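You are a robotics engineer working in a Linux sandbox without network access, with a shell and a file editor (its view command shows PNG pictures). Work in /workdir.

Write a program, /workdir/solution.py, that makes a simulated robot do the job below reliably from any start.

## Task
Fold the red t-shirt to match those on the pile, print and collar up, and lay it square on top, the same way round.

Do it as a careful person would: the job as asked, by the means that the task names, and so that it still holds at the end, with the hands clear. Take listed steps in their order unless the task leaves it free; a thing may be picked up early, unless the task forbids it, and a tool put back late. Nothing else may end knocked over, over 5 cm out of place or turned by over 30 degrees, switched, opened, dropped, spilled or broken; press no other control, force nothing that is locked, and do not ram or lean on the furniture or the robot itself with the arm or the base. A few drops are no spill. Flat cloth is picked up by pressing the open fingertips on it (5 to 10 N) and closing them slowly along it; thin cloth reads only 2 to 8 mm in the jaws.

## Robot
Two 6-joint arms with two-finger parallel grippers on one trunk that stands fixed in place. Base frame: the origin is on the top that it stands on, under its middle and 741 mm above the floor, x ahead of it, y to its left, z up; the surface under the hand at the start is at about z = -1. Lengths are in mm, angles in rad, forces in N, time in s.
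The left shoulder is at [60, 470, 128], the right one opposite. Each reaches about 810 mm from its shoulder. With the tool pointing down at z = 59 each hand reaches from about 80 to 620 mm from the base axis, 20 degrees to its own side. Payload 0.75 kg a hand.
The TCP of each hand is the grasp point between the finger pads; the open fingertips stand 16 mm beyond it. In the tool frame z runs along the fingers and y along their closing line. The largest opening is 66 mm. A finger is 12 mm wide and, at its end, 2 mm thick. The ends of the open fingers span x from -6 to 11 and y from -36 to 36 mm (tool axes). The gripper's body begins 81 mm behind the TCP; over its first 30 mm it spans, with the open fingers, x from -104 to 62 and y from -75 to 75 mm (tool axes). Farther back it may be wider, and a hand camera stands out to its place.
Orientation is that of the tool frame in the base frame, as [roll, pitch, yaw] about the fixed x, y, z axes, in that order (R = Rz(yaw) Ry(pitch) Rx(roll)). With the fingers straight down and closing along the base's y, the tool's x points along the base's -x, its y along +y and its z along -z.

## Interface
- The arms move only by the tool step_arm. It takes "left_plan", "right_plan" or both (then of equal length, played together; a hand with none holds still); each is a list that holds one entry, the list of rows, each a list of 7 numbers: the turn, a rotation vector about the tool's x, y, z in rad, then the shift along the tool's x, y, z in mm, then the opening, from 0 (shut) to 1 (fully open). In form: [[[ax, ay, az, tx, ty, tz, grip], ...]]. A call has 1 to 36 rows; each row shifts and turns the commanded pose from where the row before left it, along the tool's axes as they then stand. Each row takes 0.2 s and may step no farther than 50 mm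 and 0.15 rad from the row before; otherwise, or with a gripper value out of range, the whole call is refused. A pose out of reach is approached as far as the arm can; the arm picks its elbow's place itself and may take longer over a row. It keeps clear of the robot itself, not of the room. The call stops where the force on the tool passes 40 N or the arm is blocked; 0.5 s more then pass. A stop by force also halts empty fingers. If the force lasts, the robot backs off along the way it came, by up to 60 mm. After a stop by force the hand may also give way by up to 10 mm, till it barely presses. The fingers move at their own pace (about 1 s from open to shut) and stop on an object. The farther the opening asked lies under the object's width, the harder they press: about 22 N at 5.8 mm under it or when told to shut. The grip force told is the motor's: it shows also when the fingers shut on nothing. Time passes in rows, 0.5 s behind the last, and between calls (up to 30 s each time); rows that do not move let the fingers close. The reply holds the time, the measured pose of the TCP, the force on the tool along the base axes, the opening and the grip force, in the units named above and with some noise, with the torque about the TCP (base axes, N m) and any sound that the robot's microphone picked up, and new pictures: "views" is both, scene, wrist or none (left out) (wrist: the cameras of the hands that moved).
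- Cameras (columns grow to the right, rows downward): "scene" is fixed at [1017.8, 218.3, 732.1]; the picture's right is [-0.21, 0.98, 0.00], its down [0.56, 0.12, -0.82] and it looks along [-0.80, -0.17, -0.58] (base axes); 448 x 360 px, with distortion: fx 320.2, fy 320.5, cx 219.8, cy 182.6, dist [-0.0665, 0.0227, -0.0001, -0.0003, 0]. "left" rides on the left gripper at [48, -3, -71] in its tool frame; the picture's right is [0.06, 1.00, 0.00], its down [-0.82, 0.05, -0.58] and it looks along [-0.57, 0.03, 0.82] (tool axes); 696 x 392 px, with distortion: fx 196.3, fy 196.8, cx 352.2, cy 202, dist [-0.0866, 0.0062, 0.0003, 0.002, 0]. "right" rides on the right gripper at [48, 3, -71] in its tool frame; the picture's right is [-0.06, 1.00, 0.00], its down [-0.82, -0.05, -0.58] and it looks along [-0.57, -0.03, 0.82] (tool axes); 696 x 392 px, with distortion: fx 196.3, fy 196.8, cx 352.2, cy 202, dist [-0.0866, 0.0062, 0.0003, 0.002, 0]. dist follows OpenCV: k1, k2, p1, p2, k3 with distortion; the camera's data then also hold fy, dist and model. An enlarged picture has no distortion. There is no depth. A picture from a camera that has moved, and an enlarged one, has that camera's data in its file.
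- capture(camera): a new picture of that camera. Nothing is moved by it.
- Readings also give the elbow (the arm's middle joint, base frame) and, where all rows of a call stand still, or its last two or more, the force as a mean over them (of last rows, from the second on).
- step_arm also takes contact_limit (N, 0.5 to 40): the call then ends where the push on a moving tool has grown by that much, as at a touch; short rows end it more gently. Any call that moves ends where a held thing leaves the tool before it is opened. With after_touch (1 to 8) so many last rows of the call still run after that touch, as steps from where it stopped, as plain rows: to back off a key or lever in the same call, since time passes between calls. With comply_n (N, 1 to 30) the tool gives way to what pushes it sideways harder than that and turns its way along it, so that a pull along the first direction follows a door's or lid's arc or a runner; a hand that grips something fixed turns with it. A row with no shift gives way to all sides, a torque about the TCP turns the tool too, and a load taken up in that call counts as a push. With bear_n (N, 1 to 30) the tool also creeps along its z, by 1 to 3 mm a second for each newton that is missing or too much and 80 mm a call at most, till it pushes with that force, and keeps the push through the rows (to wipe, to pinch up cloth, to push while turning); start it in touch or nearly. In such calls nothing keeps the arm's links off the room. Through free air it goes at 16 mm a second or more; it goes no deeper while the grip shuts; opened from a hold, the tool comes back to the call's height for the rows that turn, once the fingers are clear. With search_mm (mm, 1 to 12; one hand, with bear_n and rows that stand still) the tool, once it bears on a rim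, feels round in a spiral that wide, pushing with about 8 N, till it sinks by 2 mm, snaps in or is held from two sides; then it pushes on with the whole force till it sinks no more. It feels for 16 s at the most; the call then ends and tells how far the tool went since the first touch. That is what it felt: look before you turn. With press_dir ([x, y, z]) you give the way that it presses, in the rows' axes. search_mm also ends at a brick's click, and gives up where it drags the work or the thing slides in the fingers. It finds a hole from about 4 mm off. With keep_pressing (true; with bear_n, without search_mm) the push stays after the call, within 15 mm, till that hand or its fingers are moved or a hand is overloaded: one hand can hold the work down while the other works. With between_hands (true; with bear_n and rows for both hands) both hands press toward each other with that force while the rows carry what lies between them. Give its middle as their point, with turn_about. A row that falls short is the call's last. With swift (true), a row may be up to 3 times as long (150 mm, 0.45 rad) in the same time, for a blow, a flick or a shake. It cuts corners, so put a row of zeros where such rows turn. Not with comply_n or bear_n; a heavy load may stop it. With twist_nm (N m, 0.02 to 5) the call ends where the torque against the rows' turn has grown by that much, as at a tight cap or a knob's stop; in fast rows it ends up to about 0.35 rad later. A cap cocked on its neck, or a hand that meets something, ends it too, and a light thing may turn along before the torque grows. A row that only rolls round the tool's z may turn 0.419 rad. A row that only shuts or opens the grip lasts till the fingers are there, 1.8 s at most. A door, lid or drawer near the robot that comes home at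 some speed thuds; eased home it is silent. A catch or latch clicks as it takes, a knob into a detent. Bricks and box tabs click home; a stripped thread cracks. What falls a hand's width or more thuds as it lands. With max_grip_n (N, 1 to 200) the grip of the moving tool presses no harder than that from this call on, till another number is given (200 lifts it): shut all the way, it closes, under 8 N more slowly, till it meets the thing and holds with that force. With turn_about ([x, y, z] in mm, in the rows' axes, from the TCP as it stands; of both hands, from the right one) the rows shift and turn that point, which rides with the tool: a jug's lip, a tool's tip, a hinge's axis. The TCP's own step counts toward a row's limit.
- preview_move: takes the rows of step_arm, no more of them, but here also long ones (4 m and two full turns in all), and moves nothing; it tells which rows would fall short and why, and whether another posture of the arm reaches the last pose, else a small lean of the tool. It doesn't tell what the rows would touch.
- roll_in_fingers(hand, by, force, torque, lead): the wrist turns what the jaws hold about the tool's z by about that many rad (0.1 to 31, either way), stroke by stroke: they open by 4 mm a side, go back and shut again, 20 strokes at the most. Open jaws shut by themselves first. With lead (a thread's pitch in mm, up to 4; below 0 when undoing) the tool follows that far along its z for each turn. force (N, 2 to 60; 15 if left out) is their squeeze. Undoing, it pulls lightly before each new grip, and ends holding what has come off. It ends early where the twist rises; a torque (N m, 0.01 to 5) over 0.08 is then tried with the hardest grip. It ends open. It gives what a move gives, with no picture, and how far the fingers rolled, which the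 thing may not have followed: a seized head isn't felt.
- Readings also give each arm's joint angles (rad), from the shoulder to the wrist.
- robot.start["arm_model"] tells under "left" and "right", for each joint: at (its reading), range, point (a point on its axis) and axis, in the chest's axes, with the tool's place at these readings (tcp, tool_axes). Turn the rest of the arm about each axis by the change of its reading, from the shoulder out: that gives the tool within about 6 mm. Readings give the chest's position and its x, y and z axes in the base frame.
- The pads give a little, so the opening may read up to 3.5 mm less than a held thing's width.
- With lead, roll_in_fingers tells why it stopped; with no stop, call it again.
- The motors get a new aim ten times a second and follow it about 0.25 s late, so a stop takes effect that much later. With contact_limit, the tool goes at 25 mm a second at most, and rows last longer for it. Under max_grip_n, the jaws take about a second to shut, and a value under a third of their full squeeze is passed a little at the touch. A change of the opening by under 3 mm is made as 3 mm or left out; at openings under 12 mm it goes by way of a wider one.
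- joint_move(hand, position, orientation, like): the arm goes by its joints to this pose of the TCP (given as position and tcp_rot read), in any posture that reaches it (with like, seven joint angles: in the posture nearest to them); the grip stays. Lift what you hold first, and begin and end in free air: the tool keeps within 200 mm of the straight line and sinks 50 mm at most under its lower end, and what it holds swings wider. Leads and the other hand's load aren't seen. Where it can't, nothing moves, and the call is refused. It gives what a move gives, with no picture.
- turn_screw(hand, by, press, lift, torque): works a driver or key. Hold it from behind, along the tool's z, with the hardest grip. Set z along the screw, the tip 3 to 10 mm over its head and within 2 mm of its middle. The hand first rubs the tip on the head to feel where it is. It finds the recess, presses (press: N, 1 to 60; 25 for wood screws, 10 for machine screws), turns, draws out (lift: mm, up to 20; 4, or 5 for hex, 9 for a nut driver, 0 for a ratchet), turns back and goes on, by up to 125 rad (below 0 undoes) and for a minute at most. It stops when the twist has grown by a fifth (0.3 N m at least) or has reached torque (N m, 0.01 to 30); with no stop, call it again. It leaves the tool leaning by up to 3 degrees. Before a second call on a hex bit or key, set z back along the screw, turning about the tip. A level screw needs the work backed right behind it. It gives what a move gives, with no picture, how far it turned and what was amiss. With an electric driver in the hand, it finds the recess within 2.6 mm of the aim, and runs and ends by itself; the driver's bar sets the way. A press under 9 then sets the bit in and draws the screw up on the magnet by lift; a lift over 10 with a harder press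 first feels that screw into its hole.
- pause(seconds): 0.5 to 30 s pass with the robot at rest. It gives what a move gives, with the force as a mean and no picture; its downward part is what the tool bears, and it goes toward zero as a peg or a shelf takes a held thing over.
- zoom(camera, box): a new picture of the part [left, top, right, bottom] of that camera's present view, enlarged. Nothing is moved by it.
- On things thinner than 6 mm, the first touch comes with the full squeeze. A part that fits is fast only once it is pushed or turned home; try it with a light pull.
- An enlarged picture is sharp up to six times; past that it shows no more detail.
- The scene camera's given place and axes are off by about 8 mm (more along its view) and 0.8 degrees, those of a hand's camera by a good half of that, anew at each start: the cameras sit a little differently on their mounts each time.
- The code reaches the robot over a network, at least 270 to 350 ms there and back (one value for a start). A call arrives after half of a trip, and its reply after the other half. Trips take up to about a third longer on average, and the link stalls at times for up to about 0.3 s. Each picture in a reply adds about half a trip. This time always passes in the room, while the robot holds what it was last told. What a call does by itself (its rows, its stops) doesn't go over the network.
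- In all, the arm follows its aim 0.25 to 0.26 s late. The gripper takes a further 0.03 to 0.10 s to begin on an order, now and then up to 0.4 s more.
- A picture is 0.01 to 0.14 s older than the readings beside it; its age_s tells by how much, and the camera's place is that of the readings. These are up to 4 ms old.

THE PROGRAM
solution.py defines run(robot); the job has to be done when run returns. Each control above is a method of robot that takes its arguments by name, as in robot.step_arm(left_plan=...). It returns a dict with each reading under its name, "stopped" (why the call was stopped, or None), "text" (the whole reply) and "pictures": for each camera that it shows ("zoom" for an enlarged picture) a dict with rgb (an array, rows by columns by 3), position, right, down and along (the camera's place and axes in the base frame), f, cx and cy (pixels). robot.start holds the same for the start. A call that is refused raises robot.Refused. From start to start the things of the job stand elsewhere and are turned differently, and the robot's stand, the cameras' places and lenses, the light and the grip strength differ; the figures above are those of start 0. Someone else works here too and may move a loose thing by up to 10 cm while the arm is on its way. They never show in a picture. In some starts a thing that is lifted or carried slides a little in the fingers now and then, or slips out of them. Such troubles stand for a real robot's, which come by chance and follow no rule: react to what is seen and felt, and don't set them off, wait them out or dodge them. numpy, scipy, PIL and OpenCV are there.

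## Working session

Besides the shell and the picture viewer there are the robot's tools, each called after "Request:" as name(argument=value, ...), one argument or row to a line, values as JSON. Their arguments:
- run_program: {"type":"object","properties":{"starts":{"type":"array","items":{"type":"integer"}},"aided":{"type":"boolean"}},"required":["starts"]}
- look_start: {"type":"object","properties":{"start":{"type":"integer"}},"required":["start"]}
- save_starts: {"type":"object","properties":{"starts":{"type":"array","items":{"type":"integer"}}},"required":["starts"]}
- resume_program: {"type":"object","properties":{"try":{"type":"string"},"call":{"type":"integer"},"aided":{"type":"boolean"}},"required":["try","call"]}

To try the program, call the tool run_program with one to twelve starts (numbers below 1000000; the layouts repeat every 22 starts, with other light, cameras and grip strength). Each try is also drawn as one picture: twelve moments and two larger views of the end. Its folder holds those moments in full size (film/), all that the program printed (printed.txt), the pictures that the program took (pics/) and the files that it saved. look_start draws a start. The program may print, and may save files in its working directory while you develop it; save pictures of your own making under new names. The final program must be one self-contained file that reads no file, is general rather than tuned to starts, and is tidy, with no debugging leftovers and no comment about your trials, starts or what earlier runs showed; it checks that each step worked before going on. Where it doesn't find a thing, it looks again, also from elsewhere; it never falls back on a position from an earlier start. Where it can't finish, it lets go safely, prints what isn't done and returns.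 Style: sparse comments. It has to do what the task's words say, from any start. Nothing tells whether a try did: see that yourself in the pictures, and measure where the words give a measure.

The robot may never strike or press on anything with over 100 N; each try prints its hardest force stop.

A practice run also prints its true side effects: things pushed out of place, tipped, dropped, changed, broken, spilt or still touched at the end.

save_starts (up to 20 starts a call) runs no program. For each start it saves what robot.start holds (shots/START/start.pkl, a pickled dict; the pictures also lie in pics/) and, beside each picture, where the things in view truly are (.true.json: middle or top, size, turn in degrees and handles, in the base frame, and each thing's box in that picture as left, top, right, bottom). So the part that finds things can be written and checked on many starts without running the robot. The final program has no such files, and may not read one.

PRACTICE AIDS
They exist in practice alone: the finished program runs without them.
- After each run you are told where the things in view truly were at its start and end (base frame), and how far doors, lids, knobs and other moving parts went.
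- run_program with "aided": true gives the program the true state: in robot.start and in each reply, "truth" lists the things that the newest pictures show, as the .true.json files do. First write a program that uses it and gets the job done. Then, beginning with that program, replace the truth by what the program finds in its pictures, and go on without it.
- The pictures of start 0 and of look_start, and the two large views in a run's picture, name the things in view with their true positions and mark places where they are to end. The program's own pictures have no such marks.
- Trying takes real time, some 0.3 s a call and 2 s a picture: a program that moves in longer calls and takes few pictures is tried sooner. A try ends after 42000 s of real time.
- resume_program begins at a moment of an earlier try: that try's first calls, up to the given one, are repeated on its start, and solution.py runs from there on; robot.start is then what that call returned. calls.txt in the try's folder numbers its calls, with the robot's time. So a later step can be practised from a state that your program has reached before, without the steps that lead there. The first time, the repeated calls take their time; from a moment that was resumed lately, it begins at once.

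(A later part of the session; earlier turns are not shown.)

View /workdir/pics/a.png

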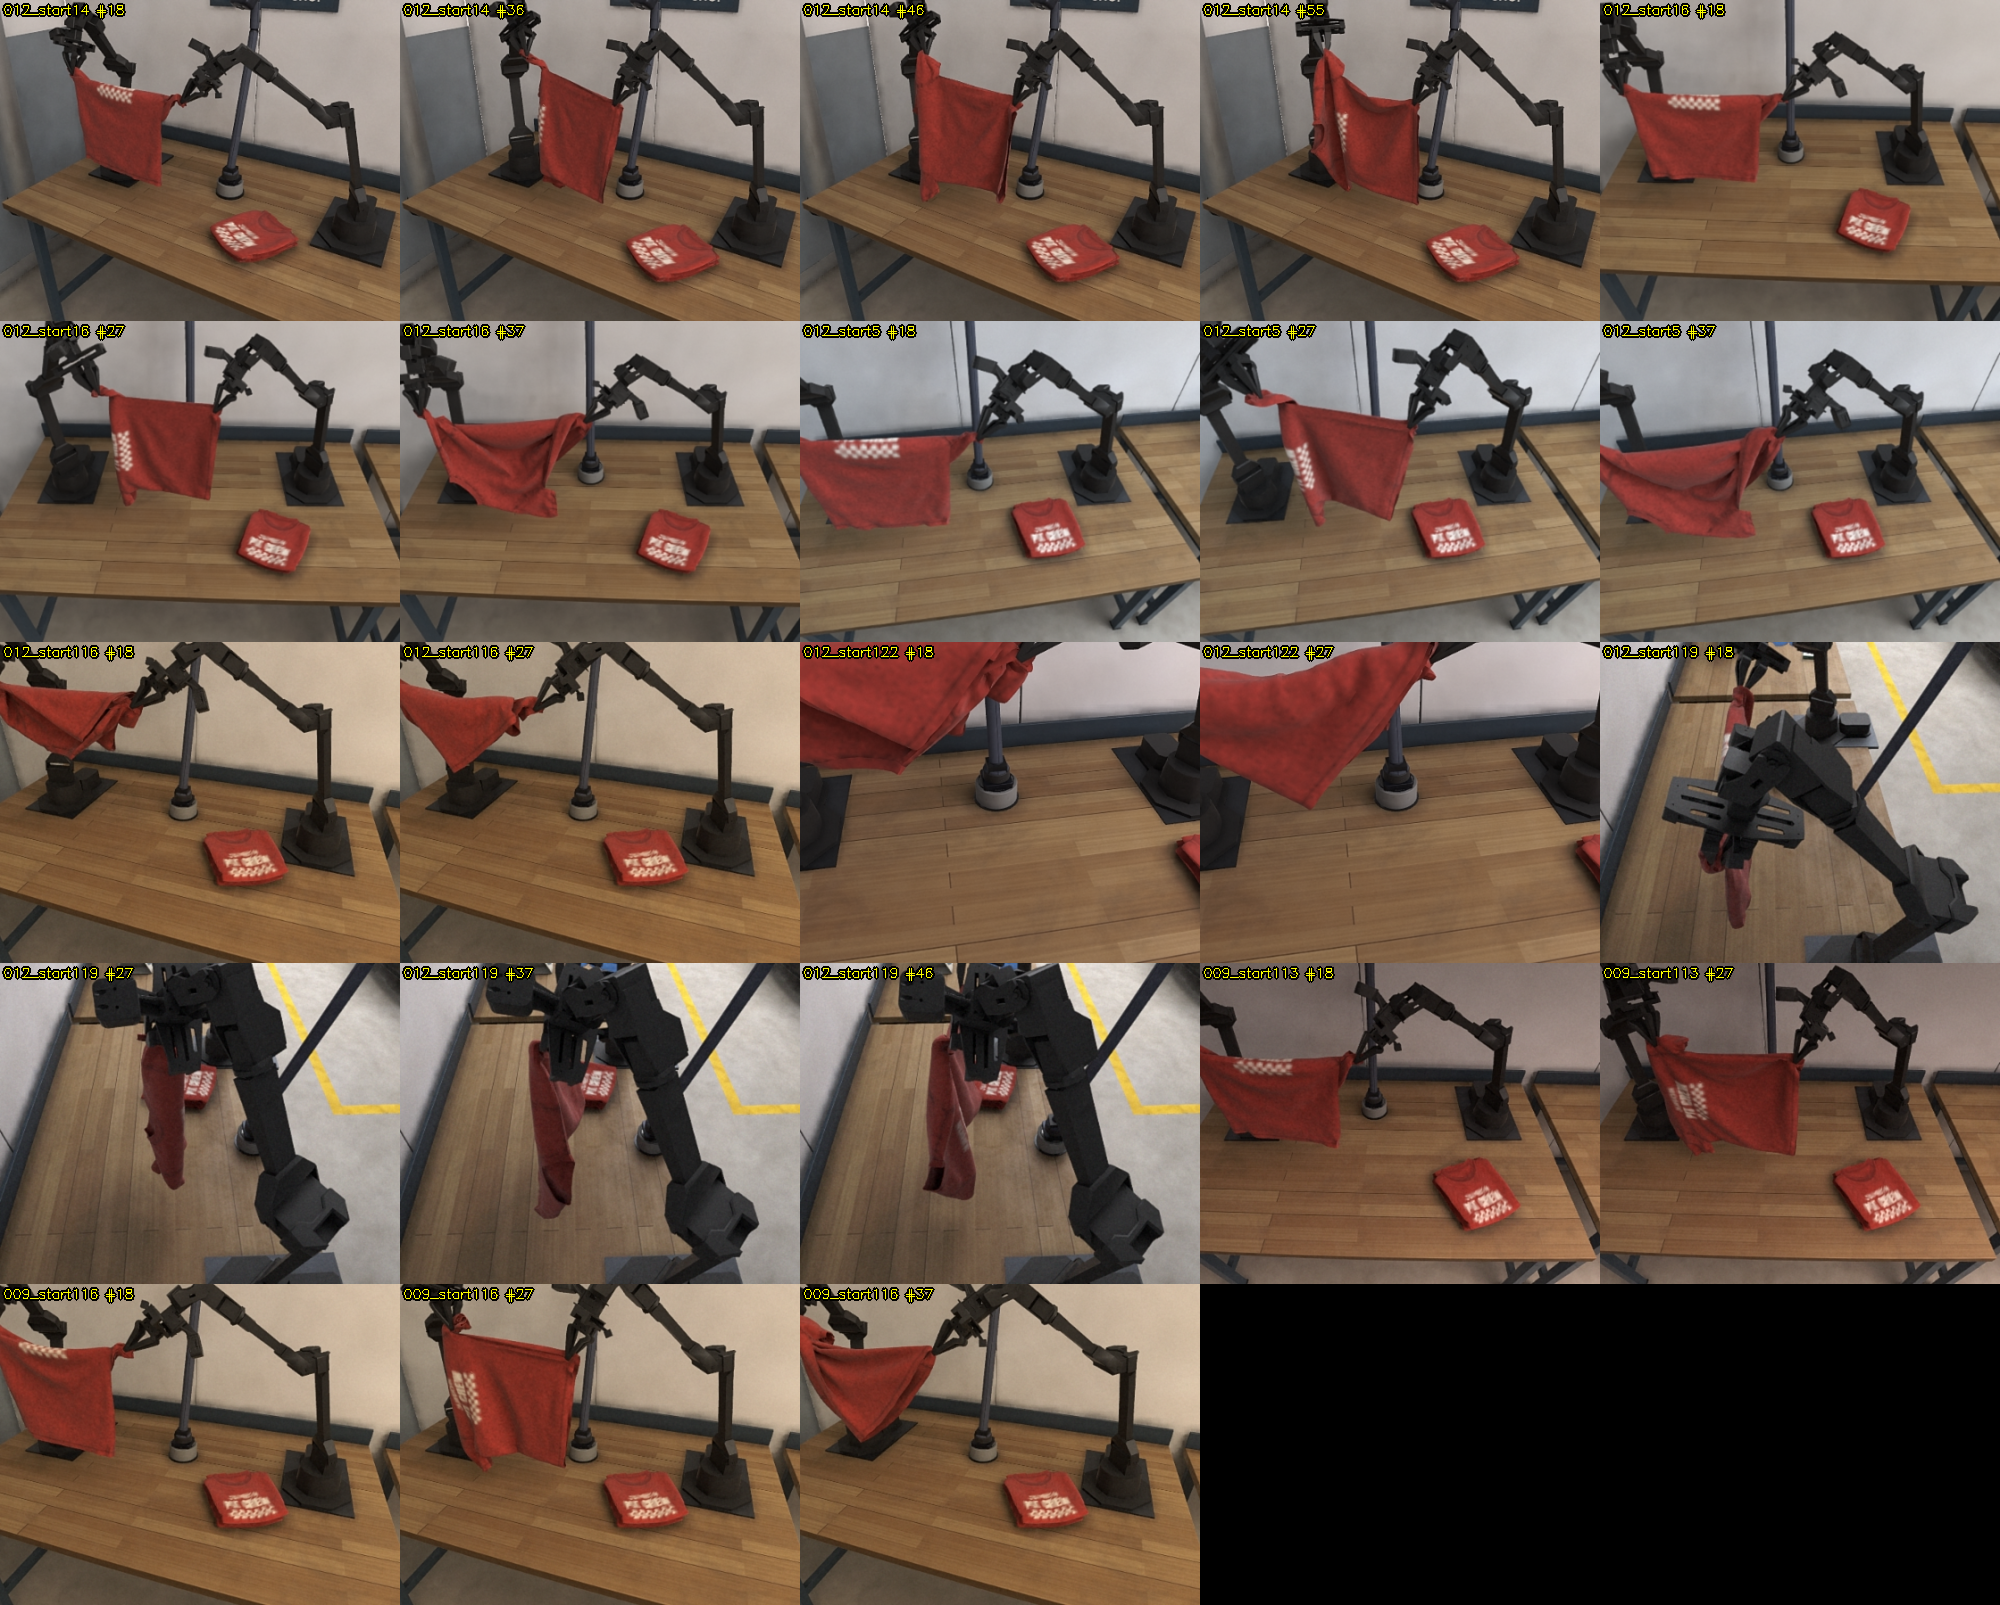

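```bash
cd /workdir && wc -l src/* dev/*.py && cat src/d_job.py
```

```text
   277 src/a_arm.py
   336 src/b_see.py
   203 src/c_work.py
   369 src/d_job.py
   110 src/z_dbg.py
    84 dev/ba.py
    47 dev/ba2.py
    13 dev/build.py
    29 dev/cam.py
    28 dev/e1.py
    45 dev/e2.py
    63 dev/e3.py
    22 dev/e4.py
    24 dev/e5.py
    17 dev/e6.py
    20 dev/e7.py
     5 dev/ed.py
    16 dev/env.py
    22 dev/fake.py
   156 dev/lib0.py
    12 dev/looks.py
    17 dev/mont.py
    14 dev/show.py
    17 dev/t1.py
    20 dev/t2.py
    19 dev/t3.py
    54 dev/t4.py
     7 dev/t5.py
    46 dev/t6.py
    27 dev/t7.py
  2119 total
# ---------------------------------------------------------------- the steps of the job

BODY_WIDTH, BODY_LENGTH, SLEEVE_REACH = 345.0, 465.0, 90.0
BITE, BITE_OPENING = 32.0, 0.65
CORNER_INSET, HEM_SHORT = 24.0, 45.0
GYRATION = 90.0
VAR = {'rise': 1.0, 'back': 30}


def edge_grip(point, outward, leeway=0.55, tilt=0.06):
    """One finger comes down beside the edge, and the other a bite inside it."""
    return Grip(point - outward * (BITE - BITE_OPENING * JAWS / 2), angle_of(outward), leeway, BITE_OPENING, tilt)


def tip_grip(tip, turn, bite=20):
    return Grip(tip[0] - bite * tip[1], angle_of(tip[1]) + np.pi / 2, 0.8, 0.75, turn=turn)


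def partly(yaws, grips, share):
    """The hands' yaws when they have made only a share of their turns."""
    return {h: yaws[h] - (1 - share) * grip.turn for h, grip in grips.items()}


class Job(Bench):
    @property
    def hands(self):
        """The hand on the pile's side, which takes the hem, and the other one."""
        return HANDS if self.pile.centre[1] > 0 else HANDS[::-1]

    @property
    def strip_width(self):
        """Soft creases open a little, so they are laid closer together than the pile is wide."""
        return self.pile.width - 10

    def take(self, grips, *legs, **limits):
        """Pinches the cloth, unless the arms could not carry it along the legs."""
        states = self.plan(grips, *legs, **limits)
        if states:
            self.pinch(states, grips)
        return bool(states)

    def handle(self, grips, *legs, **limits):
        if not self.take(grips, *legs, **limits):
            return False
        for leg in legs:
            self.carry(*leg(self.yaws))
        self.let_go()
        return True

    def tip_pairs(self):
        """Pairs of tips for the left and right hand. Sleeves and hem corners lie far apart and away from the print."""
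        ink = sum(cloth_map(self.views, self.level + z)[1] for z in (10, 25, 40)) * morph(self.mask, cv2.MORPH_DILATE, 10)
        near_print = cv2.GaussianBlur(ink, (0, 0), 45 / CELL)
        near_print /= near_print.max() + 1e-3

        def merit(pair):
            left, right = pair
            apart = left[0] - right[0]
            return (np.linalg.norm(apart) + 20 * unit(apart)[1] - 300 * (left[2] + right[2])
                    - 200 * sample(near_print, [left[0], right[0]]).sum())

        pairs = [p for p in itertools.permutations(tips(self.mask), 2) if unit(p[0][0] - p[1][0])[1] > -0.3]
        dbg("pairs", [(round(merit(p)), p[0][0].round().tolist(), p[1][0].round().tolist()) for p in sorted(pairs, key=merit, reverse=True)[:3]])  #D
        return [dict(zip(HANDS, p)) for p in sorted(pairs, key=merit, reverse=True)]

    def lane(self):
        """The middle of a free lane beside the pile, and how far out the shirt may be laid in it."""
        toward_pile = SIDE[self.hands[0]]
        border = np.array([[190, 190], [260, 190], [330, 190], [400, 230], [470, 250]]) * [1, toward_pile]
        y = next((y for y in toward_pile * np.arange(-220, -330, -10) if self.pile.distance(border + [0, y]).min() > 25),
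                 -330 * toward_pile)
        far = next((x for x in range(500, 380, -5) if self.table.distance(np.array([[x, y - 200], [x, y + 200]])).max() < -35), 380)
        return y, far

    def shake_out(self, pair):
        """Lifts the shirt by two tips, one after the other so that it falls open, and lays it down."""
        y, far = self.lane()
        grips = {h: tip_grip(tip, wrap(SIDE[h] * np.pi / 2 - angle_of(tip[1]))) for h, tip in pair.items()}
        span = np.linalg.norm(grips["left"].point - grips["right"].point)
        wide = max(span, 445)

        def line(x, z, length, yaws, tilt=0.0):
            offset = length / 2 * np.array([0, np.cos(tilt), -SIDE[self.hands[0]] * np.sin(tilt)])
            return self.holding({h: (x, y, z) + SIDE[h] * offset for h in HANDS}, yaws)

        def lift(yaws):
            return [line(330, 200, span, yaws), line(330, 370, wide, yaws, 1.0), line(300, 470, wide, yaws)]

        def lay(yaws):
            return [line(x, z, wide, yaws) for x, z in ((170, 400), (170, 310), (far - 15, 50), (far, 30), (far - VAR['back'], 12))]

        dbg("shake_out", y, far)  #D
        return self.handle(grips, lift, lay, dearest=1.5)

    def draw_in(self, tip):
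        """Draws the shirt by a tip to where both hands reach it."""
        spots = GRID[::4, ::4].reshape(-1, 2)
        goal = spots[np.argmin(np.linalg.norm(spots - [290, 0], axis=1) + 5 * np.maximum(50 - self.room(spots), 0))]
        hand = min(HANDS, key=lambda h: reach(h, tip[0]))
        turn = np.clip(wrap(angle_of(goal - GRID[self.mask].mean(axis=0)) - angle_of(tip[1])), -1, 1)
        dbg("draw_in", tip[0], goal)  #D
        return self.handle({hand: tip_grip(tip, turn)},
                           lambda yaws: [self.holding({hand: (*goal, z)}, yaws, step=35) for z in (35, 10)])

    def folding_place(self):
        """Where the far side of the shirt should lie for folding: hem toward the pile, all of it within reach."""
        hem_hand, sleeve_hand = self.hands
        side = SIDE[hem_hand]
        flap = (BODY_WIDTH - self.pile.width) / 2
        cuff = [-BODY_WIDTH - SLEEVE_REACH, 320]
        border = np.r_[np.linspace([-flap, 0], [-BODY_WIDTH, 0], 8), [[-flap, BODY_LENGTH], [-BODY_WIDTH, BODY_LENGTH - 40], cuff]]
        reaches = [(hem_hand, [-BITE, 20], 0, 660), (sleeve_hand, cuff, 205, 580), (sleeve_hand, [-flap - 10, 27], 0, 625)]
        corners = GRID[::2, ::2].reshape(-1, 2)
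        corners = corners[(corners[:, 0] > 400) & (abs(corners[:, 1]) < 250)]
        options = []
        for turn in np.radians(np.arange(-20, 21, 4)):
            frame = Flank([0, 0], turn - side * np.pi / 2, side)
            points = corners[:, None] + frame.place(border)
            cost = 3 * np.maximum(15 - self.table_room(points).min(axis=1), 0) + 60 * abs(turn)
            cost += 0.2 * np.maximum(55 - self.pile.distance(points).min(axis=1), 0)
            cost += np.maximum(175 - (corners + frame.place([-BODY_WIDTH, 20]))[:, 0], 0) ** 2 / 30
            cost += 0.05 * np.linalg.norm(corners - [520, 100 * side], axis=1)
            for hand, point, least, most in reaches:
                distance = reach(hand, corners + frame.place(point))
                cost += (distance - distance.clip(least, most)) ** 2 / 40
            options.append((cost.min(), Flank(corners[cost.argmin()], frame.angle, side)))
        return min(options, key=lambda o: o[0])[1]

    def turn_over(self, flank):
        """Lifts the shirt by one side and lays it across before the robot. Lying face down, it has that side folded in."""
        hem_hand, sleeve_hand = self.hands
        goal = self.folding_place()
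        cuff = max(tips(self.mask), key=lambda tip: flank.own(tip[0])[0])
        grips = {hem_hand: edge_grip(edge_near(self.mask, flank.place([0, 24]))[0], flank.out),
                 sleeve_hand: tip_grip(cuff, 0, 14)}
        turn = wrap(goal.angle - flank.angle)
        grips[hem_hand].turn = grips[sleeve_hand].turn = turn
        held = {hem_hand: np.array([-BITE, 24]), sleeve_hand: np.array([68, 340])}
        start = -BODY_WIDTH - SLEEVE_REACH
        aside = next((a for a in range(0, 160, 10) if reach(sleeve_hand, goal.place([start, 340 - a])) > 225), 160)
        line = grips[sleeve_hand].point - grips[hem_hand].point

        def hanging(outs, z, yaws, along=0.0):
            return self.holding({h: (*goal.place([out, p[1] - along]), z + VAR["rise"] * p[0]) for out, (h, p) in zip(outs, held.items())}, yaws)

        def turning(share, z, tilt, yaws):
            middle = (1 - share) * (grips[hem_hand].point + line / 2) + share * goal.place([-220, 180 - aside])
            way = heading(angle_of(line) + share * wrap(goal.angle - angle_of(line)))
            half = np.r_[way * np.cos(tilt), -np.sin(tilt)] * np.interp(share, [0, 0.5], [np.linalg.norm(line), 320]) / 2
            return self.holding({hem_hand: (*middle, z) - half, sleeve_hand: (*middle, z) + half}, partly(yaws, grips, share))

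        def lift(yaws):
            return [turning(0.1, 170, 0.2, yaws), turning(0.5, 330, 0.6, yaws), turning(1, 430, 0.8, yaws),
                    turning(1, 490, 0.3, yaws), hanging([-260, -260], 480, yaws, aside)]

        def lay(yaws):
            return [hanging([start + 40, start], 455, yaws, aside), hanging([start + 40, start], 425, yaws, aside),
                    hanging([-BODY_WIDTH - 10] * 2, BODY_WIDTH - 10, yaws), hanging([-115, -60], 125, yaws),
                    self.holding({h: (*goal.place(p), 30) for h, p in held.items()}, yaws, step=35)]

        def fold(yaws):
            return self.arc(goal, held, dict.fromkeys(HANDS, (self.strip_width - BODY_WIDTH) / 2), yaws)

        dbg("turn_over", goal.corner, np.degrees(goal.angle).round(), aside, flank.own(cuff[0]))  #D
        if not self.take(grips, lift, lay, fold):
            return False
        self.carry(*lift(self.yaws))
        self.carry(*lay(self.yaws), views="both")
        chest = Box(goal.place([-BODY_WIDTH / 2, 290]), goal.angle, 240, 220).distance(GRID) < 0
        ink = max(area(chest & (v.from_above(self.level + 6, v.ink)[0] > 0.5)) for v in self.pictures())
        dbg("ink", ink)  #D
        if ink < 1500:
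            self.carry(*fold(self.yaws))
        self.let_go()
        return True

    def arc(self, flank, held, creases, yaws):
        """Stops that swing held points of a flank over a crease that runs along it."""
        stops = []
        for angle in np.radians([50, 90, 130, 160, 180]):
            points = {h: (*flank.place([creases[h] + (p[0] - creases[h]) * np.cos(angle), p[1]]),
                          18 + 0.7 * (p[0] - creases[h]) * np.sin(angle)) for h, p in held.items()}
            stops.append(self.holding(points, yaws, 0.16 * angle * flank.out, step=30))
        return stops

    def fold_side(self, flank):
        """Folds the second side in by its hem corner and cuff, so that the shirt is as wide as the pile."""
        hem_hand, sleeve_hand = self.hands
        out, up = flank.own(GRID[self.mask]).T
        cuff = np.array([out.max(), up[out > out.max() - 20].mean()])
        edges = {hem_hand: flank.own(edge_near(self.mask, flank.place([0, 24]))[0]), sleeve_hand: cuff}
        grips = {h: edge_grip(flank.place(p), flank.out) for h, p in edges.items()}
        rungs = np.arange(30, flank.length - 50, 10)
        slope, far = theilslopes([out[abs(up - r) < 5].min() for r in rungs], rungs, method="joint")[:2]
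        creases = {h: far + slope * p[1] + self.strip_width for h, p in edges.items()}
        dbg("fold_side", edges, creases)  #D
        return self.handle(grips, lambda yaws: self.arc(flank, {h: p - [BITE, -12 * (h == sleeve_hand)] for h, p in edges.items()}, creases, yaws))

    def end_grips(self, box, left_side):
        """Grips at both corners of the end of a box that faces away from the collar."""
        own = box.own(GRID[self.mask])
        sides = np.percentile(own[abs(own[:, 1] + box.length / 2 - 35) < 10, 0], [0.5, 99.5]) + [CORNER_INSET, -CORNER_INSET]
        return {h: edge_grip(box.place([a, own[abs(own[:, 0] - a) < 6, 1].min()]), -box.up)
                for h, a in zip(HANDS, sides[::-1] if left_side > 0 else sides)}

    def fold_in_half(self, strip):
        """Lifts the hem, which draws the shirt within reach, and lays it just short of the collar."""
        grips = self.end_grips(strip, -SIDE[self.hands[0]] * strip.across[0])
        across = {h: strip.own(g.point)[0] for h, g in grips.items()}
        collar = np.percentile(strip.own(GRID[self.mask])[:, 1], 99.5)
        radius = (collar + strip.length / 2) / 2 - BITE
        fold_edge = np.linspace([-strip.width / 2, 0], [strip.width / 2, 0], 7)
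        draw = next((d for d in range(0, 240, 5) if self.pile.distance(strip.place(fold_edge - [0, d])).min() < 55
                     or max(reach(h, strip.place([a, collar - HEM_SHORT - d])) for h, a in across.items()) < 690), 240)

        def at(up, z, yaws, lean=0.0, **pace):
            return self.holding({h: (*strip.place([a, up]), z) for h, a in across.items()}, yaws, -lean * strip.up, **pace)

        def lift(yaws):
            return [at(BITE - strip.length / 2 - draw + 0.45 * radius, 0.95 * radius, yaws, step=30)]

        def lay(yaws, end=collar - draw):
            return [at(end - HEM_SHORT - radius * back, z, yaws, lean, step=35) for back, z, lean in (
                (0.95, radius, 0), (0.4, 0.65 * radius, 0.1), (0.1, 0.3 * radius, 0.2), (0, 28, 0.3))]

        dbg("fold_in_half", strip.centre, strip.angle, strip.width, strip.length, collar, draw)  #D
        if not self.take(grips, lift, lay):
            return False
        self.carry(*lift(self.yaws), views="both")
        seen = strip.own(GRID[cloth_map(self.pictures(), self.level + 8)[0]])
        seen = seen[(abs(seen[:, 0]) < strip.width / 2) & (abs(seen[:, 1] - collar + draw) < 90), 1]
        end = np.percentile(seen, 98) if len(seen) > 500 else collar - draw
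        dbg("collar end", collar - draw, end)  #D
        dbg_map("drawn", self.pictures(), self.level + 8, [cloth_map(self.pictures(), self.level + 8)[0]], [strip.place([[-120, end], [120, end]])])  #D
        self.carry(*lay(self.yaws, end))
        self.let_go()
        return True

    def stack(self, packet):
        """Lifts the folded shirt by its fold, and lays it on the pile collar first, which turns the print up."""
        pile = self.pile
        grips = self.end_grips(packet, -pile.across[1])
        turn = wrap(pile.angle - packet.angle - np.pi)
        grips["left"].turn = grips["right"].turn = turn
        across = {h: packet.own(g.point)[0] for h, g in grips.items()}
        top, hang = pile.height - self.level, packet.length - BITE
        end = BITE - (pile.length + packet.length) / 4

        def turning(share, yaws):
            middle = (1 - share) * packet.place([0, -packet.length / 2]) + share * pile.place([0, end + hang + 15])
            frame = Box(middle, packet.angle + share * turn)
            return self.holding({h: (*frame.place([a, 0]), top + hang + 50) for h, a in across.items()},
                                partly(yaws, grips, share), step=30)

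        def lift(yaws):
            return [turning(share, yaws) for share in np.linspace(0, 1, 5)]

        def lay(yaws):
            slope = np.linspace((hang + 15, hang + 25, 0), (0.15 * hang, 0.3 * hang, 0.2), 5)
            return [self.holding({h: (*pile.place([-a, end + back]), top + z) for h, a in across.items()}, yaws, lean * pile.up, step=30)
                    for back, z, lean in [*slope, (0, 20, 0.5)]]

        dbg("stack", packet.centre, packet.angle, packet.width, packet.length, turn, across)  #D
        return self.handle(grips, lift, lay)

    @staticmethod
    def awkwardness(pile):
        """By how much the corners of a pile miss the zone in which both hands work well."""
        misses = []
        for h in HANDS:
            across = SIDE[h] * np.sign(pile.across[1]) * (pile.width / 2 - CORNER_INSET)
            spots = pile.place([[across, pile.length / 2 + 20], [across, BITE - pile.length / 2]])
            misses += [reach(h, spots) - reach(h, spots).clip(230, 640), np.maximum(140 - spots[:, 0], 0)]
        return np.linalg.norm(misses)

    def slides(self):
        """Arcs along which a push on one side moves the pile, as (effort, its poses, that side, the push's slant)."""
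        pile = self.pile
        for face, slant, distance, turn in itertools.product(range(4), np.linspace(-0.3, 0.3, 5), range(15, 340, 15),
                                                             np.linspace(-0.9, 0.9, 19)):
            way = pile.angle + (face - 1) * np.pi / 2 + slant
            if GYRATION ** 2 * abs(turn) / distance + 110 * abs(slant) < (78, 62)[face % 2]:
                yield 0.1 * distance + 15 * abs(turn) + 20 * abs(slant), [
                    Box(pile.centre + distance * k * np.sinc(turn * k / 2 / np.pi) * heading(way + turn * k / 2),
                        pile.angle + turn * k, pile.width, pile.length) for k in np.linspace(0, 1, 5)]

    def pushing(self, poses):
        """Stops at which the open fingertips of one hand push a box through its poses, or None."""
        first, way = poses[0], poses[2].own(poses[3].centre) - poses[2].own(poses[1].centre)
        inward = heading(np.round(angle_of(way) / np.pi * 2) * np.pi / 2)
        beside = GYRATION ** 2 * (poses[3].angle - poses[1].angle) * np.array([way[1], -way[0]]) / (way @ way)
        place = beside - way * (abs(inward) @ [first.width, first.length] / 2 + 5 + beside @ inward) / (way @ inward)
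        steps = [(first, 45, 90), (first, 35, 10), *((p, 0, 10) for p in poses), (poses[-1], 20, 14), (poses[-1], 30, 90)]
        for lean, hand in itertools.product((0.35, 0.2, 0.6, 0.1), self.hands):
            ahead = bearing(hand, poses[2].place(place))
            yaw = ahead + wrap(angle_of(poses[2].place(inward) - poses[2].centre) + np.pi - ahead)
            states = [np.array([*p.place(place - back * inward), self.floor + z, yaw + p.angle - poses[2].angle,
                                *lean * (p.place(inward) - p.centre), 1]) for p, back, z in steps]
            if all(inverse(hand, s, 1) is not None for s in states[1:-1]):
                states = [reaching(hand, s[:3], s[3], 1, s[4:6]) for s in states]
                if all(arm_balls(hand, s, STAND_BALLS) is not None for s in states):
                    return [{hand: s} for s in states]
        return None

    def shove(self, cost, both_ways=True):
        """Slides the pile to where cost is least, and from where it can be slid back. Returns False if no push helps."""
        keep_off = depth_in(self.mask)
        rim = np.array([p for p in itertools.product(np.linspace(-0.5, 0.5, 5), repeat=2) if 0.5 in np.abs(p)])

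        def crowding(poses):
            points = np.concatenate([p.place(rim * [p.width, p.length]) for p in poses])
            return max(25 - self.table_room(points).min(), 0) + max(50 + sample(keep_off, points).max(), 0)

        present = cost(self.pile)
        options = [(cost(poses[-1]) + effort + 3 * crowding(poses[2:]), poses)
                   for effort, poses in self.slides() if cost(poses[-1]) < present - 10]
        for _, poses in sorted(options, key=lambda o: o[0])[:300]:
            stops = self.pushing(poses)
            if stops and sample(keep_off, [s[:2] for stop in stops for s in stop.values()]).max() < -45 and (
                    not both_ways or self.pushing(poses[::-1])):
                dbg("shove", stops[2], round(present), round(cost(poses[-1])), poses[-1].centre.round(), np.degrees(poses[-1].angle).round())  #D
                self.arms.travel({h: self.aside(h) for h in HANDS} | stops[0], views="both")
                self.check_unmoved(self.pictures())
                self.arms.move(*(stop | {"step": 22} for stop in stops[1:]))
                self.look(poses[-1].centre)
                return True
        return False

    def shove_until(self, cost, enough, **options):
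        for _ in range(4):
            if cost(self.pile) < enough or not self.shove(cost, **options):
                break

    def clear_folding_place(self):
        hem = self.folding_place().place(np.linspace([-50, 0], [-BODY_WIDTH, 0], 12))
        self.shove_until(lambda pile: max(75 - pile.distance(hem).min(), 0), 30)

    def misplacement(self, pile):
        return np.hypot(np.linalg.norm(pile.centre - self.home.centre), 80 * wrap(pile.angle - self.home.angle))

    def next_step(self):
        """Does what the shirt's present shape calls for, and returns its name."""
        side = SIDE[self.hands[0]]
        ink = area((self.ink > 0.4) & self.mask)
        box = fit_box(self.mask, -side * np.pi / 2)
        dbg("box", box.centre.round(), np.degrees(box.angle).round(), round(box.width), round(box.length), round(area(self.mask) / box.width / box.length, 2), "ink", ink)  #D
        if ink < 2500 and abs(box.width - self.pile.width) < 50 and abs(area(self.mask) / (box.width * box.length) - 1) < 0.1:
            if abs(box.length - self.pile.length - 8) < 35:
                self.shove_until(self.awkwardness, 55)
                if self.stack(fit_box(self.mask, box.angle)):
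                    self.stacked = True
                    return "stack"
            if abs(box.length - BODY_LENGTH) < 45 and box.width < 245 and self.fold_in_half(box):
                return "half"
        found = sorted(flanks(self.mask), key=lambda f: np.linalg.norm(f.corner - [200, 0]) + 20 * f.misfit)
        dbg("flanks", [(f.corner.round().tolist(), round(np.degrees(f.angle)), f.handed, round(f.misfit), round(f.width), round(f.length)) for f in found])  #D
        for flank in found:
            if ink < 600 and flank.length > BODY_LENGTH - 30 and flank.width < BODY_WIDTH - 40 and self.fold_side(flank):
                return "side"
        for flank in found:
            self.clear_folding_place()
            if self.turn_over(flank):
                return "turn"
        pair = self.tip_pairs()[0]
        if self.shake_out(pair):
            return "shake"
        if any(self.draw_in(tip) for tip in sorted(pair.values(), key=lambda t: np.linalg.norm(t[0] - [290, 0]))):
            return "draw"
        raise Setback("the shirt is out of reach")
```

```bash
cd /workdir && cat src/c_work.py
```

```text
# ---------------------------------------------------------------- looking and handling

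# Poses of the left hand as x, y, z, yaw and lean; the right hand mirrors them.
SURVEY = [(250, 440, 270, 0, 0), (250, 300, 280, -0.7, 0), (350, 200, 400, 0, 0.6), (330, 150, 190, 0, 0),
          (330, 150, 190, 1.6, 0), (330, 400, 190, 1.6, 0), (250, 300, 280, 1.05, 0), (490, 320, 190, 0, 0)]
OVERVIEW = [(420, 280, 280, 0, 0), (210, 280, 290, 0, 0), (300, 200, 410, 2.1, 0.6)]
HOVER = 125.0


class Grip:
    """A place to pinch and the direction in which the fingers close, which may be missed by leeway.

    The finger on that side is set lower by tilt, and the hand turns by turn once it holds the cloth.
    """

    def __init__(self, point, closing, leeway, opening, tilt=0.0, turn=0.0):
        self.point, self.closing, self.leeway = point, closing, leeway
        self.opening, self.tilt, self.turn = opening, tilt, turn


class Bench:
    """The arms, and what they know of the table, the pile and the shirt."""

    def __init__(self, robot):
        self.robot, self.arms = robot, Arms(robot)
        self.errors, self.level = np.zeros(30), -4.0
        self.pile = self.mask = None
        self.stacked = False
        self.yaws = {}

    def pictures(self):
        return [View(c, self.arms.reply).correct(self.errors) for c in self.arms.reply["pictures"]]

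    def tour(self, poses, hands=HANDS):
        views = []
        for x, y, z, yaw, lean in poses:
            points = {h: [x, y * SIDE[h], z] for h in hands}
            self.arms.travel({h: reaching(h, p, yaw * SIDE[h], 1, lean * heading(bearing(h, p))) for h, p in points.items()},
                             views="both" if (x, y, z, yaw, lean) == poses[-1] else "wrist")
            views += self.pictures()
            if (x, y, z, yaw, lean) == OVERVIEW[1]:
                self.arms.resync()
        return views

    def survey(self):
        views = self.tour(SURVEY + OVERVIEW)
        self.errors, self.level = calibrate(views)
        self.arms.set_offsets({"left": self.errors[:6], "right": self.errors[12:18]})
        self.table = find_table(views, self.level)
        dbg_keep("calibration", (self.errors, self.level, vars(self.table)))  #D
        self.interpret(views)
        self.home = self.pile
        self.feel_table()

    def feel_table(self):
        """Sets the fingertips gently on a bare spot, to learn at what height each hand reads the table."""
        spots = {}
        for h in HANDS:
            ring = SHOULDER[h][:2] + np.concatenate([r * heading(np.linspace(-1.5, 1.5, 41)).T for r in (290, 350, 410)])
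            room = np.min([self.room(ring), -sample(depth_in(self.mask), ring), 190 - abs(ring[:, 1] * SIDE[h] - 330) / 1.5], axis=0)
            spots[h] = np.array([*ring[room.argmax()], self.level, 0, 0, 0, 0.6])
        self.arms.travel(self.over(spots, HOVER))
        self.arms.run([{h: shifted(s, (0, 0, 14)) for h, s in spots.items()} | {"step": 25},
                       {h: shifted(s, (0, 0, -12)) for h, s in spots.items()} | {"step": 1.5}], contact_limit=25)
        felt = {h: np.clip(self.arms.measured(h)[2], self.level - 9, self.level + 3) for h in HANDS}
        dbg("felt", {h: round(z - self.level, 1) for h, z in felt.items()})  #D
        self.floor = np.mean(list(felt.values()))
        self.arms.move(self.over(spots, HOVER))

    def look(self, closely_at=None):
        views = self.tour(OVERVIEW)
        if closely_at is not None:
            x, y = closely_at
            views += self.tour([(max(x + dx, 260), max(abs(y) + dy, 60), 200, 0, 0) for dx, dy in ((-40, -90), (90, 0), (-40, 90))],
                               HANDS[:1] if y > 0 else HANDS[1:])
        self.interpret(views)

    def interpret(self, views):
        self.views = views
        self.cloth, self.ink = cloth_map(views, self.level + 6)
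        for blob in blobs(self.cloth, 30000) if not self.stacked else ():
            top = area(blob) < 90000 and folded_top(views, blob, self.level, self.pile and self.pile.height)
            if top and top.height > self.level + 25 and area(top.mask ^ (top.distance(GRID) < 0)) < 0.1 * area(top.mask):
                self.set_pile(top)
        if self.pile is None:
            raise Setback("no pile in view")
        rest = blobs(morph(self.cloth & (self.pile.distance(GRID) > 12), cv2.MORPH_OPEN, 8), 12000)
        self.mask = rest[0] if rest else np.zeros_like(self.cloth)
        dbg("look", _n[0], "area", area(self.mask), "pile", self.pile.centre.round(), np.degrees(self.pile.angle).round(), round(self.pile.width), round(self.pile.length), round(self.pile.height - self.level), self.pile.own(self.pile.print).round())  #D
        dbg_map("look", views, self.level + 6, [self.mask], [self.pile, self.table], [t[0] for t in tips(self.mask)] if rest else [])  #D
        if not rest and not self.stacked:
            raise Setback("no shirt in view")

    def set_pile(self, pile):
        self.pile = pile
        steps = np.linspace(-0.45, 0.45, 6)
        spots = pile.place(np.array(list(itertools.product(steps * pile.width, steps * pile.length))))
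        self.arms.obstacles = np.r_[STAND_BALLS, [[*p, pile.height - 36, 28] for p in spots]]

    def table_room(self, points):
        """How far points lie from the table's edge and the robot."""
        return np.min([-self.table.distance(points), np.linalg.norm(points, axis=-1) - 60,
                       *(Box(SHOULDER[h][:2], 0, 216, 210).distance(points) for h in HANDS)], axis=0)

    def room(self, points):
        return np.minimum(self.table_room(points), self.pile.distance(points) - 20)

    def pinches(self, hand, grip):
        """States that set both fingertips down at a grip, as (cost, state, the arm's balls)."""
        ahead = bearing(hand, grip.point)
        for turn, lean in itertools.product(np.radians(np.arange(0, 360, 15)), np.linspace(-0.8, 0.8, 17)):
            skew = wrap(2 * turn) / 2
            yaw = ahead + wrap(grip.closing + np.pi / 2 + turn - ahead)
            tilt = lean * heading(yaw) - grip.tilt * heading(grip.closing + skew)
            state = np.array([*grip.point, self.floor, yaw, *tilt, grip.opening])
            if abs(skew) <= grip.leeway and inverse(hand, shifted(state, (0, 0, 22)), 1) is not None:
                balls, outward = arm_balls(hand, state, self.arms.obstacles), SIDE[hand] * (yaw + grip.turn)
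                twist = max(abs(outward + 0.9) - 2.6, 0) + 0.05 * abs(outward - 1.2)
                if balls is not None:
                    yield 0.6 * abs(skew) / grip.leeway + 2 * abs(lean) + twist, state, balls

    def apart(self, wished):
        """States at the wished points that are in reach, with the wrists leaning apart as far as they need to."""
        middle = np.mean([s[:2] for s in wished.values()], axis=0)
        for kept, spread in [*itertools.product((1, 0.5, 0), np.arange(0, 0.7, 0.07)), (1, 0)]:
            states = {h: reaching(h, s[:3], s[3], s[6], kept * s[4:6] + spread * unit(middle - s[:2])) for h, s in wished.items()}
            if self.arms.fits(states, 22):
                break
        return states

    def holding(self, points, yaws, lean=(0, 0), **pace):
        """A stop for shut hands, with heights above the table."""
        return self.apart({h: np.array([*p[:2], min(p[2] + self.floor, 235 + 1.3 * reach(h, p)), yaws[h], *lean, 0])
                           for h, p in points.items()}) | pace

    def plan(self, grips, *legs, dearest=5.0):
        """The cheapest pinch from which the hands can follow the stops that the legs give for their yaws, or None."""
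        options = [(sum(o[0] for o in choice), {h: o[1] for h, o in zip(grips, choice)})
                   for choice in itertools.product(*(list(self.pinches(h, g)) for h, g in grips.items()))
                   if len(choice) < 2 or gap(choice[0][2], choice[1][2]) > 18]
        idle, tried = {h: self.aside(h) for h in HANDS if h not in grips}, []
        why = []  #D
        for cost, states in sorted(options, key=lambda o: o[0]):
            yaws = {h: s[3] + grips[h].turn for h, s in states.items()}
            if cost > dearest or len(tried) > 40 or tried.count(yaws) > 1:
                continue
            tried.append(yaws)
            try:
                stops = [self.over(states, 25)] + [stop for leg in legs for stop in leg(yaws)]
                if self.arms.is_free([self.over(states, HOVER)], idle | states) and self.arms.is_free(stops, idle | states):
                    dbg("plan", round(cost, 2), len(why), why[:1], {h: s.round(2).tolist() for h, s in states.items()})  #D
                    return states
                why.append(dbg_why(self.arms, stops, idle | states))  #D
            except Setback as e:  #D
                why.append(str(e))  #D
            except Setback:
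                pass
        dbg("no plan", len(options), *[f"\n   {np.round(list(y.values()), 1)} {w}" for y, w in zip(tried, why)][::12])  #D
        return None

    @staticmethod
    def aside(hand):
        return reaching(hand, [260, 480 * SIDE[hand], 290], 0, 1)

    def over(self, states, height, opening=None):
        return self.apart({h: shifted(s, (0, 0, height), opening) for h, s in states.items()})

    def check_unmoved(self, views):
        """Neither the shirt nor the pile may be missing where they were last seen."""
        for name, mask, height in (("shirt", self.mask, self.level + 6), ("pile", self.pile.mask, self.pile.height - 6)):
            maps = [v.from_above(height, v.wood & v.clear) for v in views]
            bare = np.any([(wood > 0.9) & (steep > 0.5) for wood, steep in maps], axis=0)
            dbg("unmoved", name, area(bare & (depth_in(mask) > 14)))  #D
            if area(bare & (depth_in(mask) > 14)) > 600:
                raise Setback(f"the {name} has been moved")

    def pinch(self, states, grips):
        arms = self.arms
        arms.travel({h: self.aside(h) for h in HANDS} | self.over(states, HOVER), views="both")
        dbg_map("hover", self.pictures(), self.level + 6, [self.mask], [s[:2] + np.outer([-1, 1], 33 * s[6] * heading(s[3] + np.pi / 2)) for s in states.values()])  #D
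        self.check_unmoved(self.pictures())
        above = {h: shifted(s, (0, 0, np.sin(grips[h].tilt) * s[6] * JAWS / 2 + 14)) for h, s in states.items()}
        arms.move(self.over(states, 45), above | {"step": 16})
        down = {}
        for h, s in above.items():
            lag = arms.state[h] - arms.measured(h)
            down[h] = shifted(s, (*0.7 * lag[:2].clip(-8, 8), -15 + min(max(lag[2], -4), 1) - 7 * (reach(h, s) / 600) ** 2))
        self.yaws = {h: s[3] + grips[h].turn for h, s in states.items()}
        self.carry(down | {"rows": 6}, {h: shifted(s, opening=0) for h, s in down.items()}, self.over(states, 25, 0))

    def carry(self, *stops, **options):
        options["views"] = "both"  #D
        self.arms.move(*stops, **options)
        for h in self.yaws:
            if self.arms.width(h) < 0.6:
                raise Setback(f"the {h} hand holds no cloth")

    def let_go(self):
        """Opens the fingers and draws them out along their length."""
        opened = {h: shifted(self.arms.state[h], opening=0.45) for h in self.yaws}
        self.yaws = {}
        out = self.apart({h: shifted(s, -40 * tool_axes(s)[:, 2]) for h, s in opened.items()})
        self.arms.move(opened, out | {"step": 20}, self.over(out, HOVER - 40))
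```

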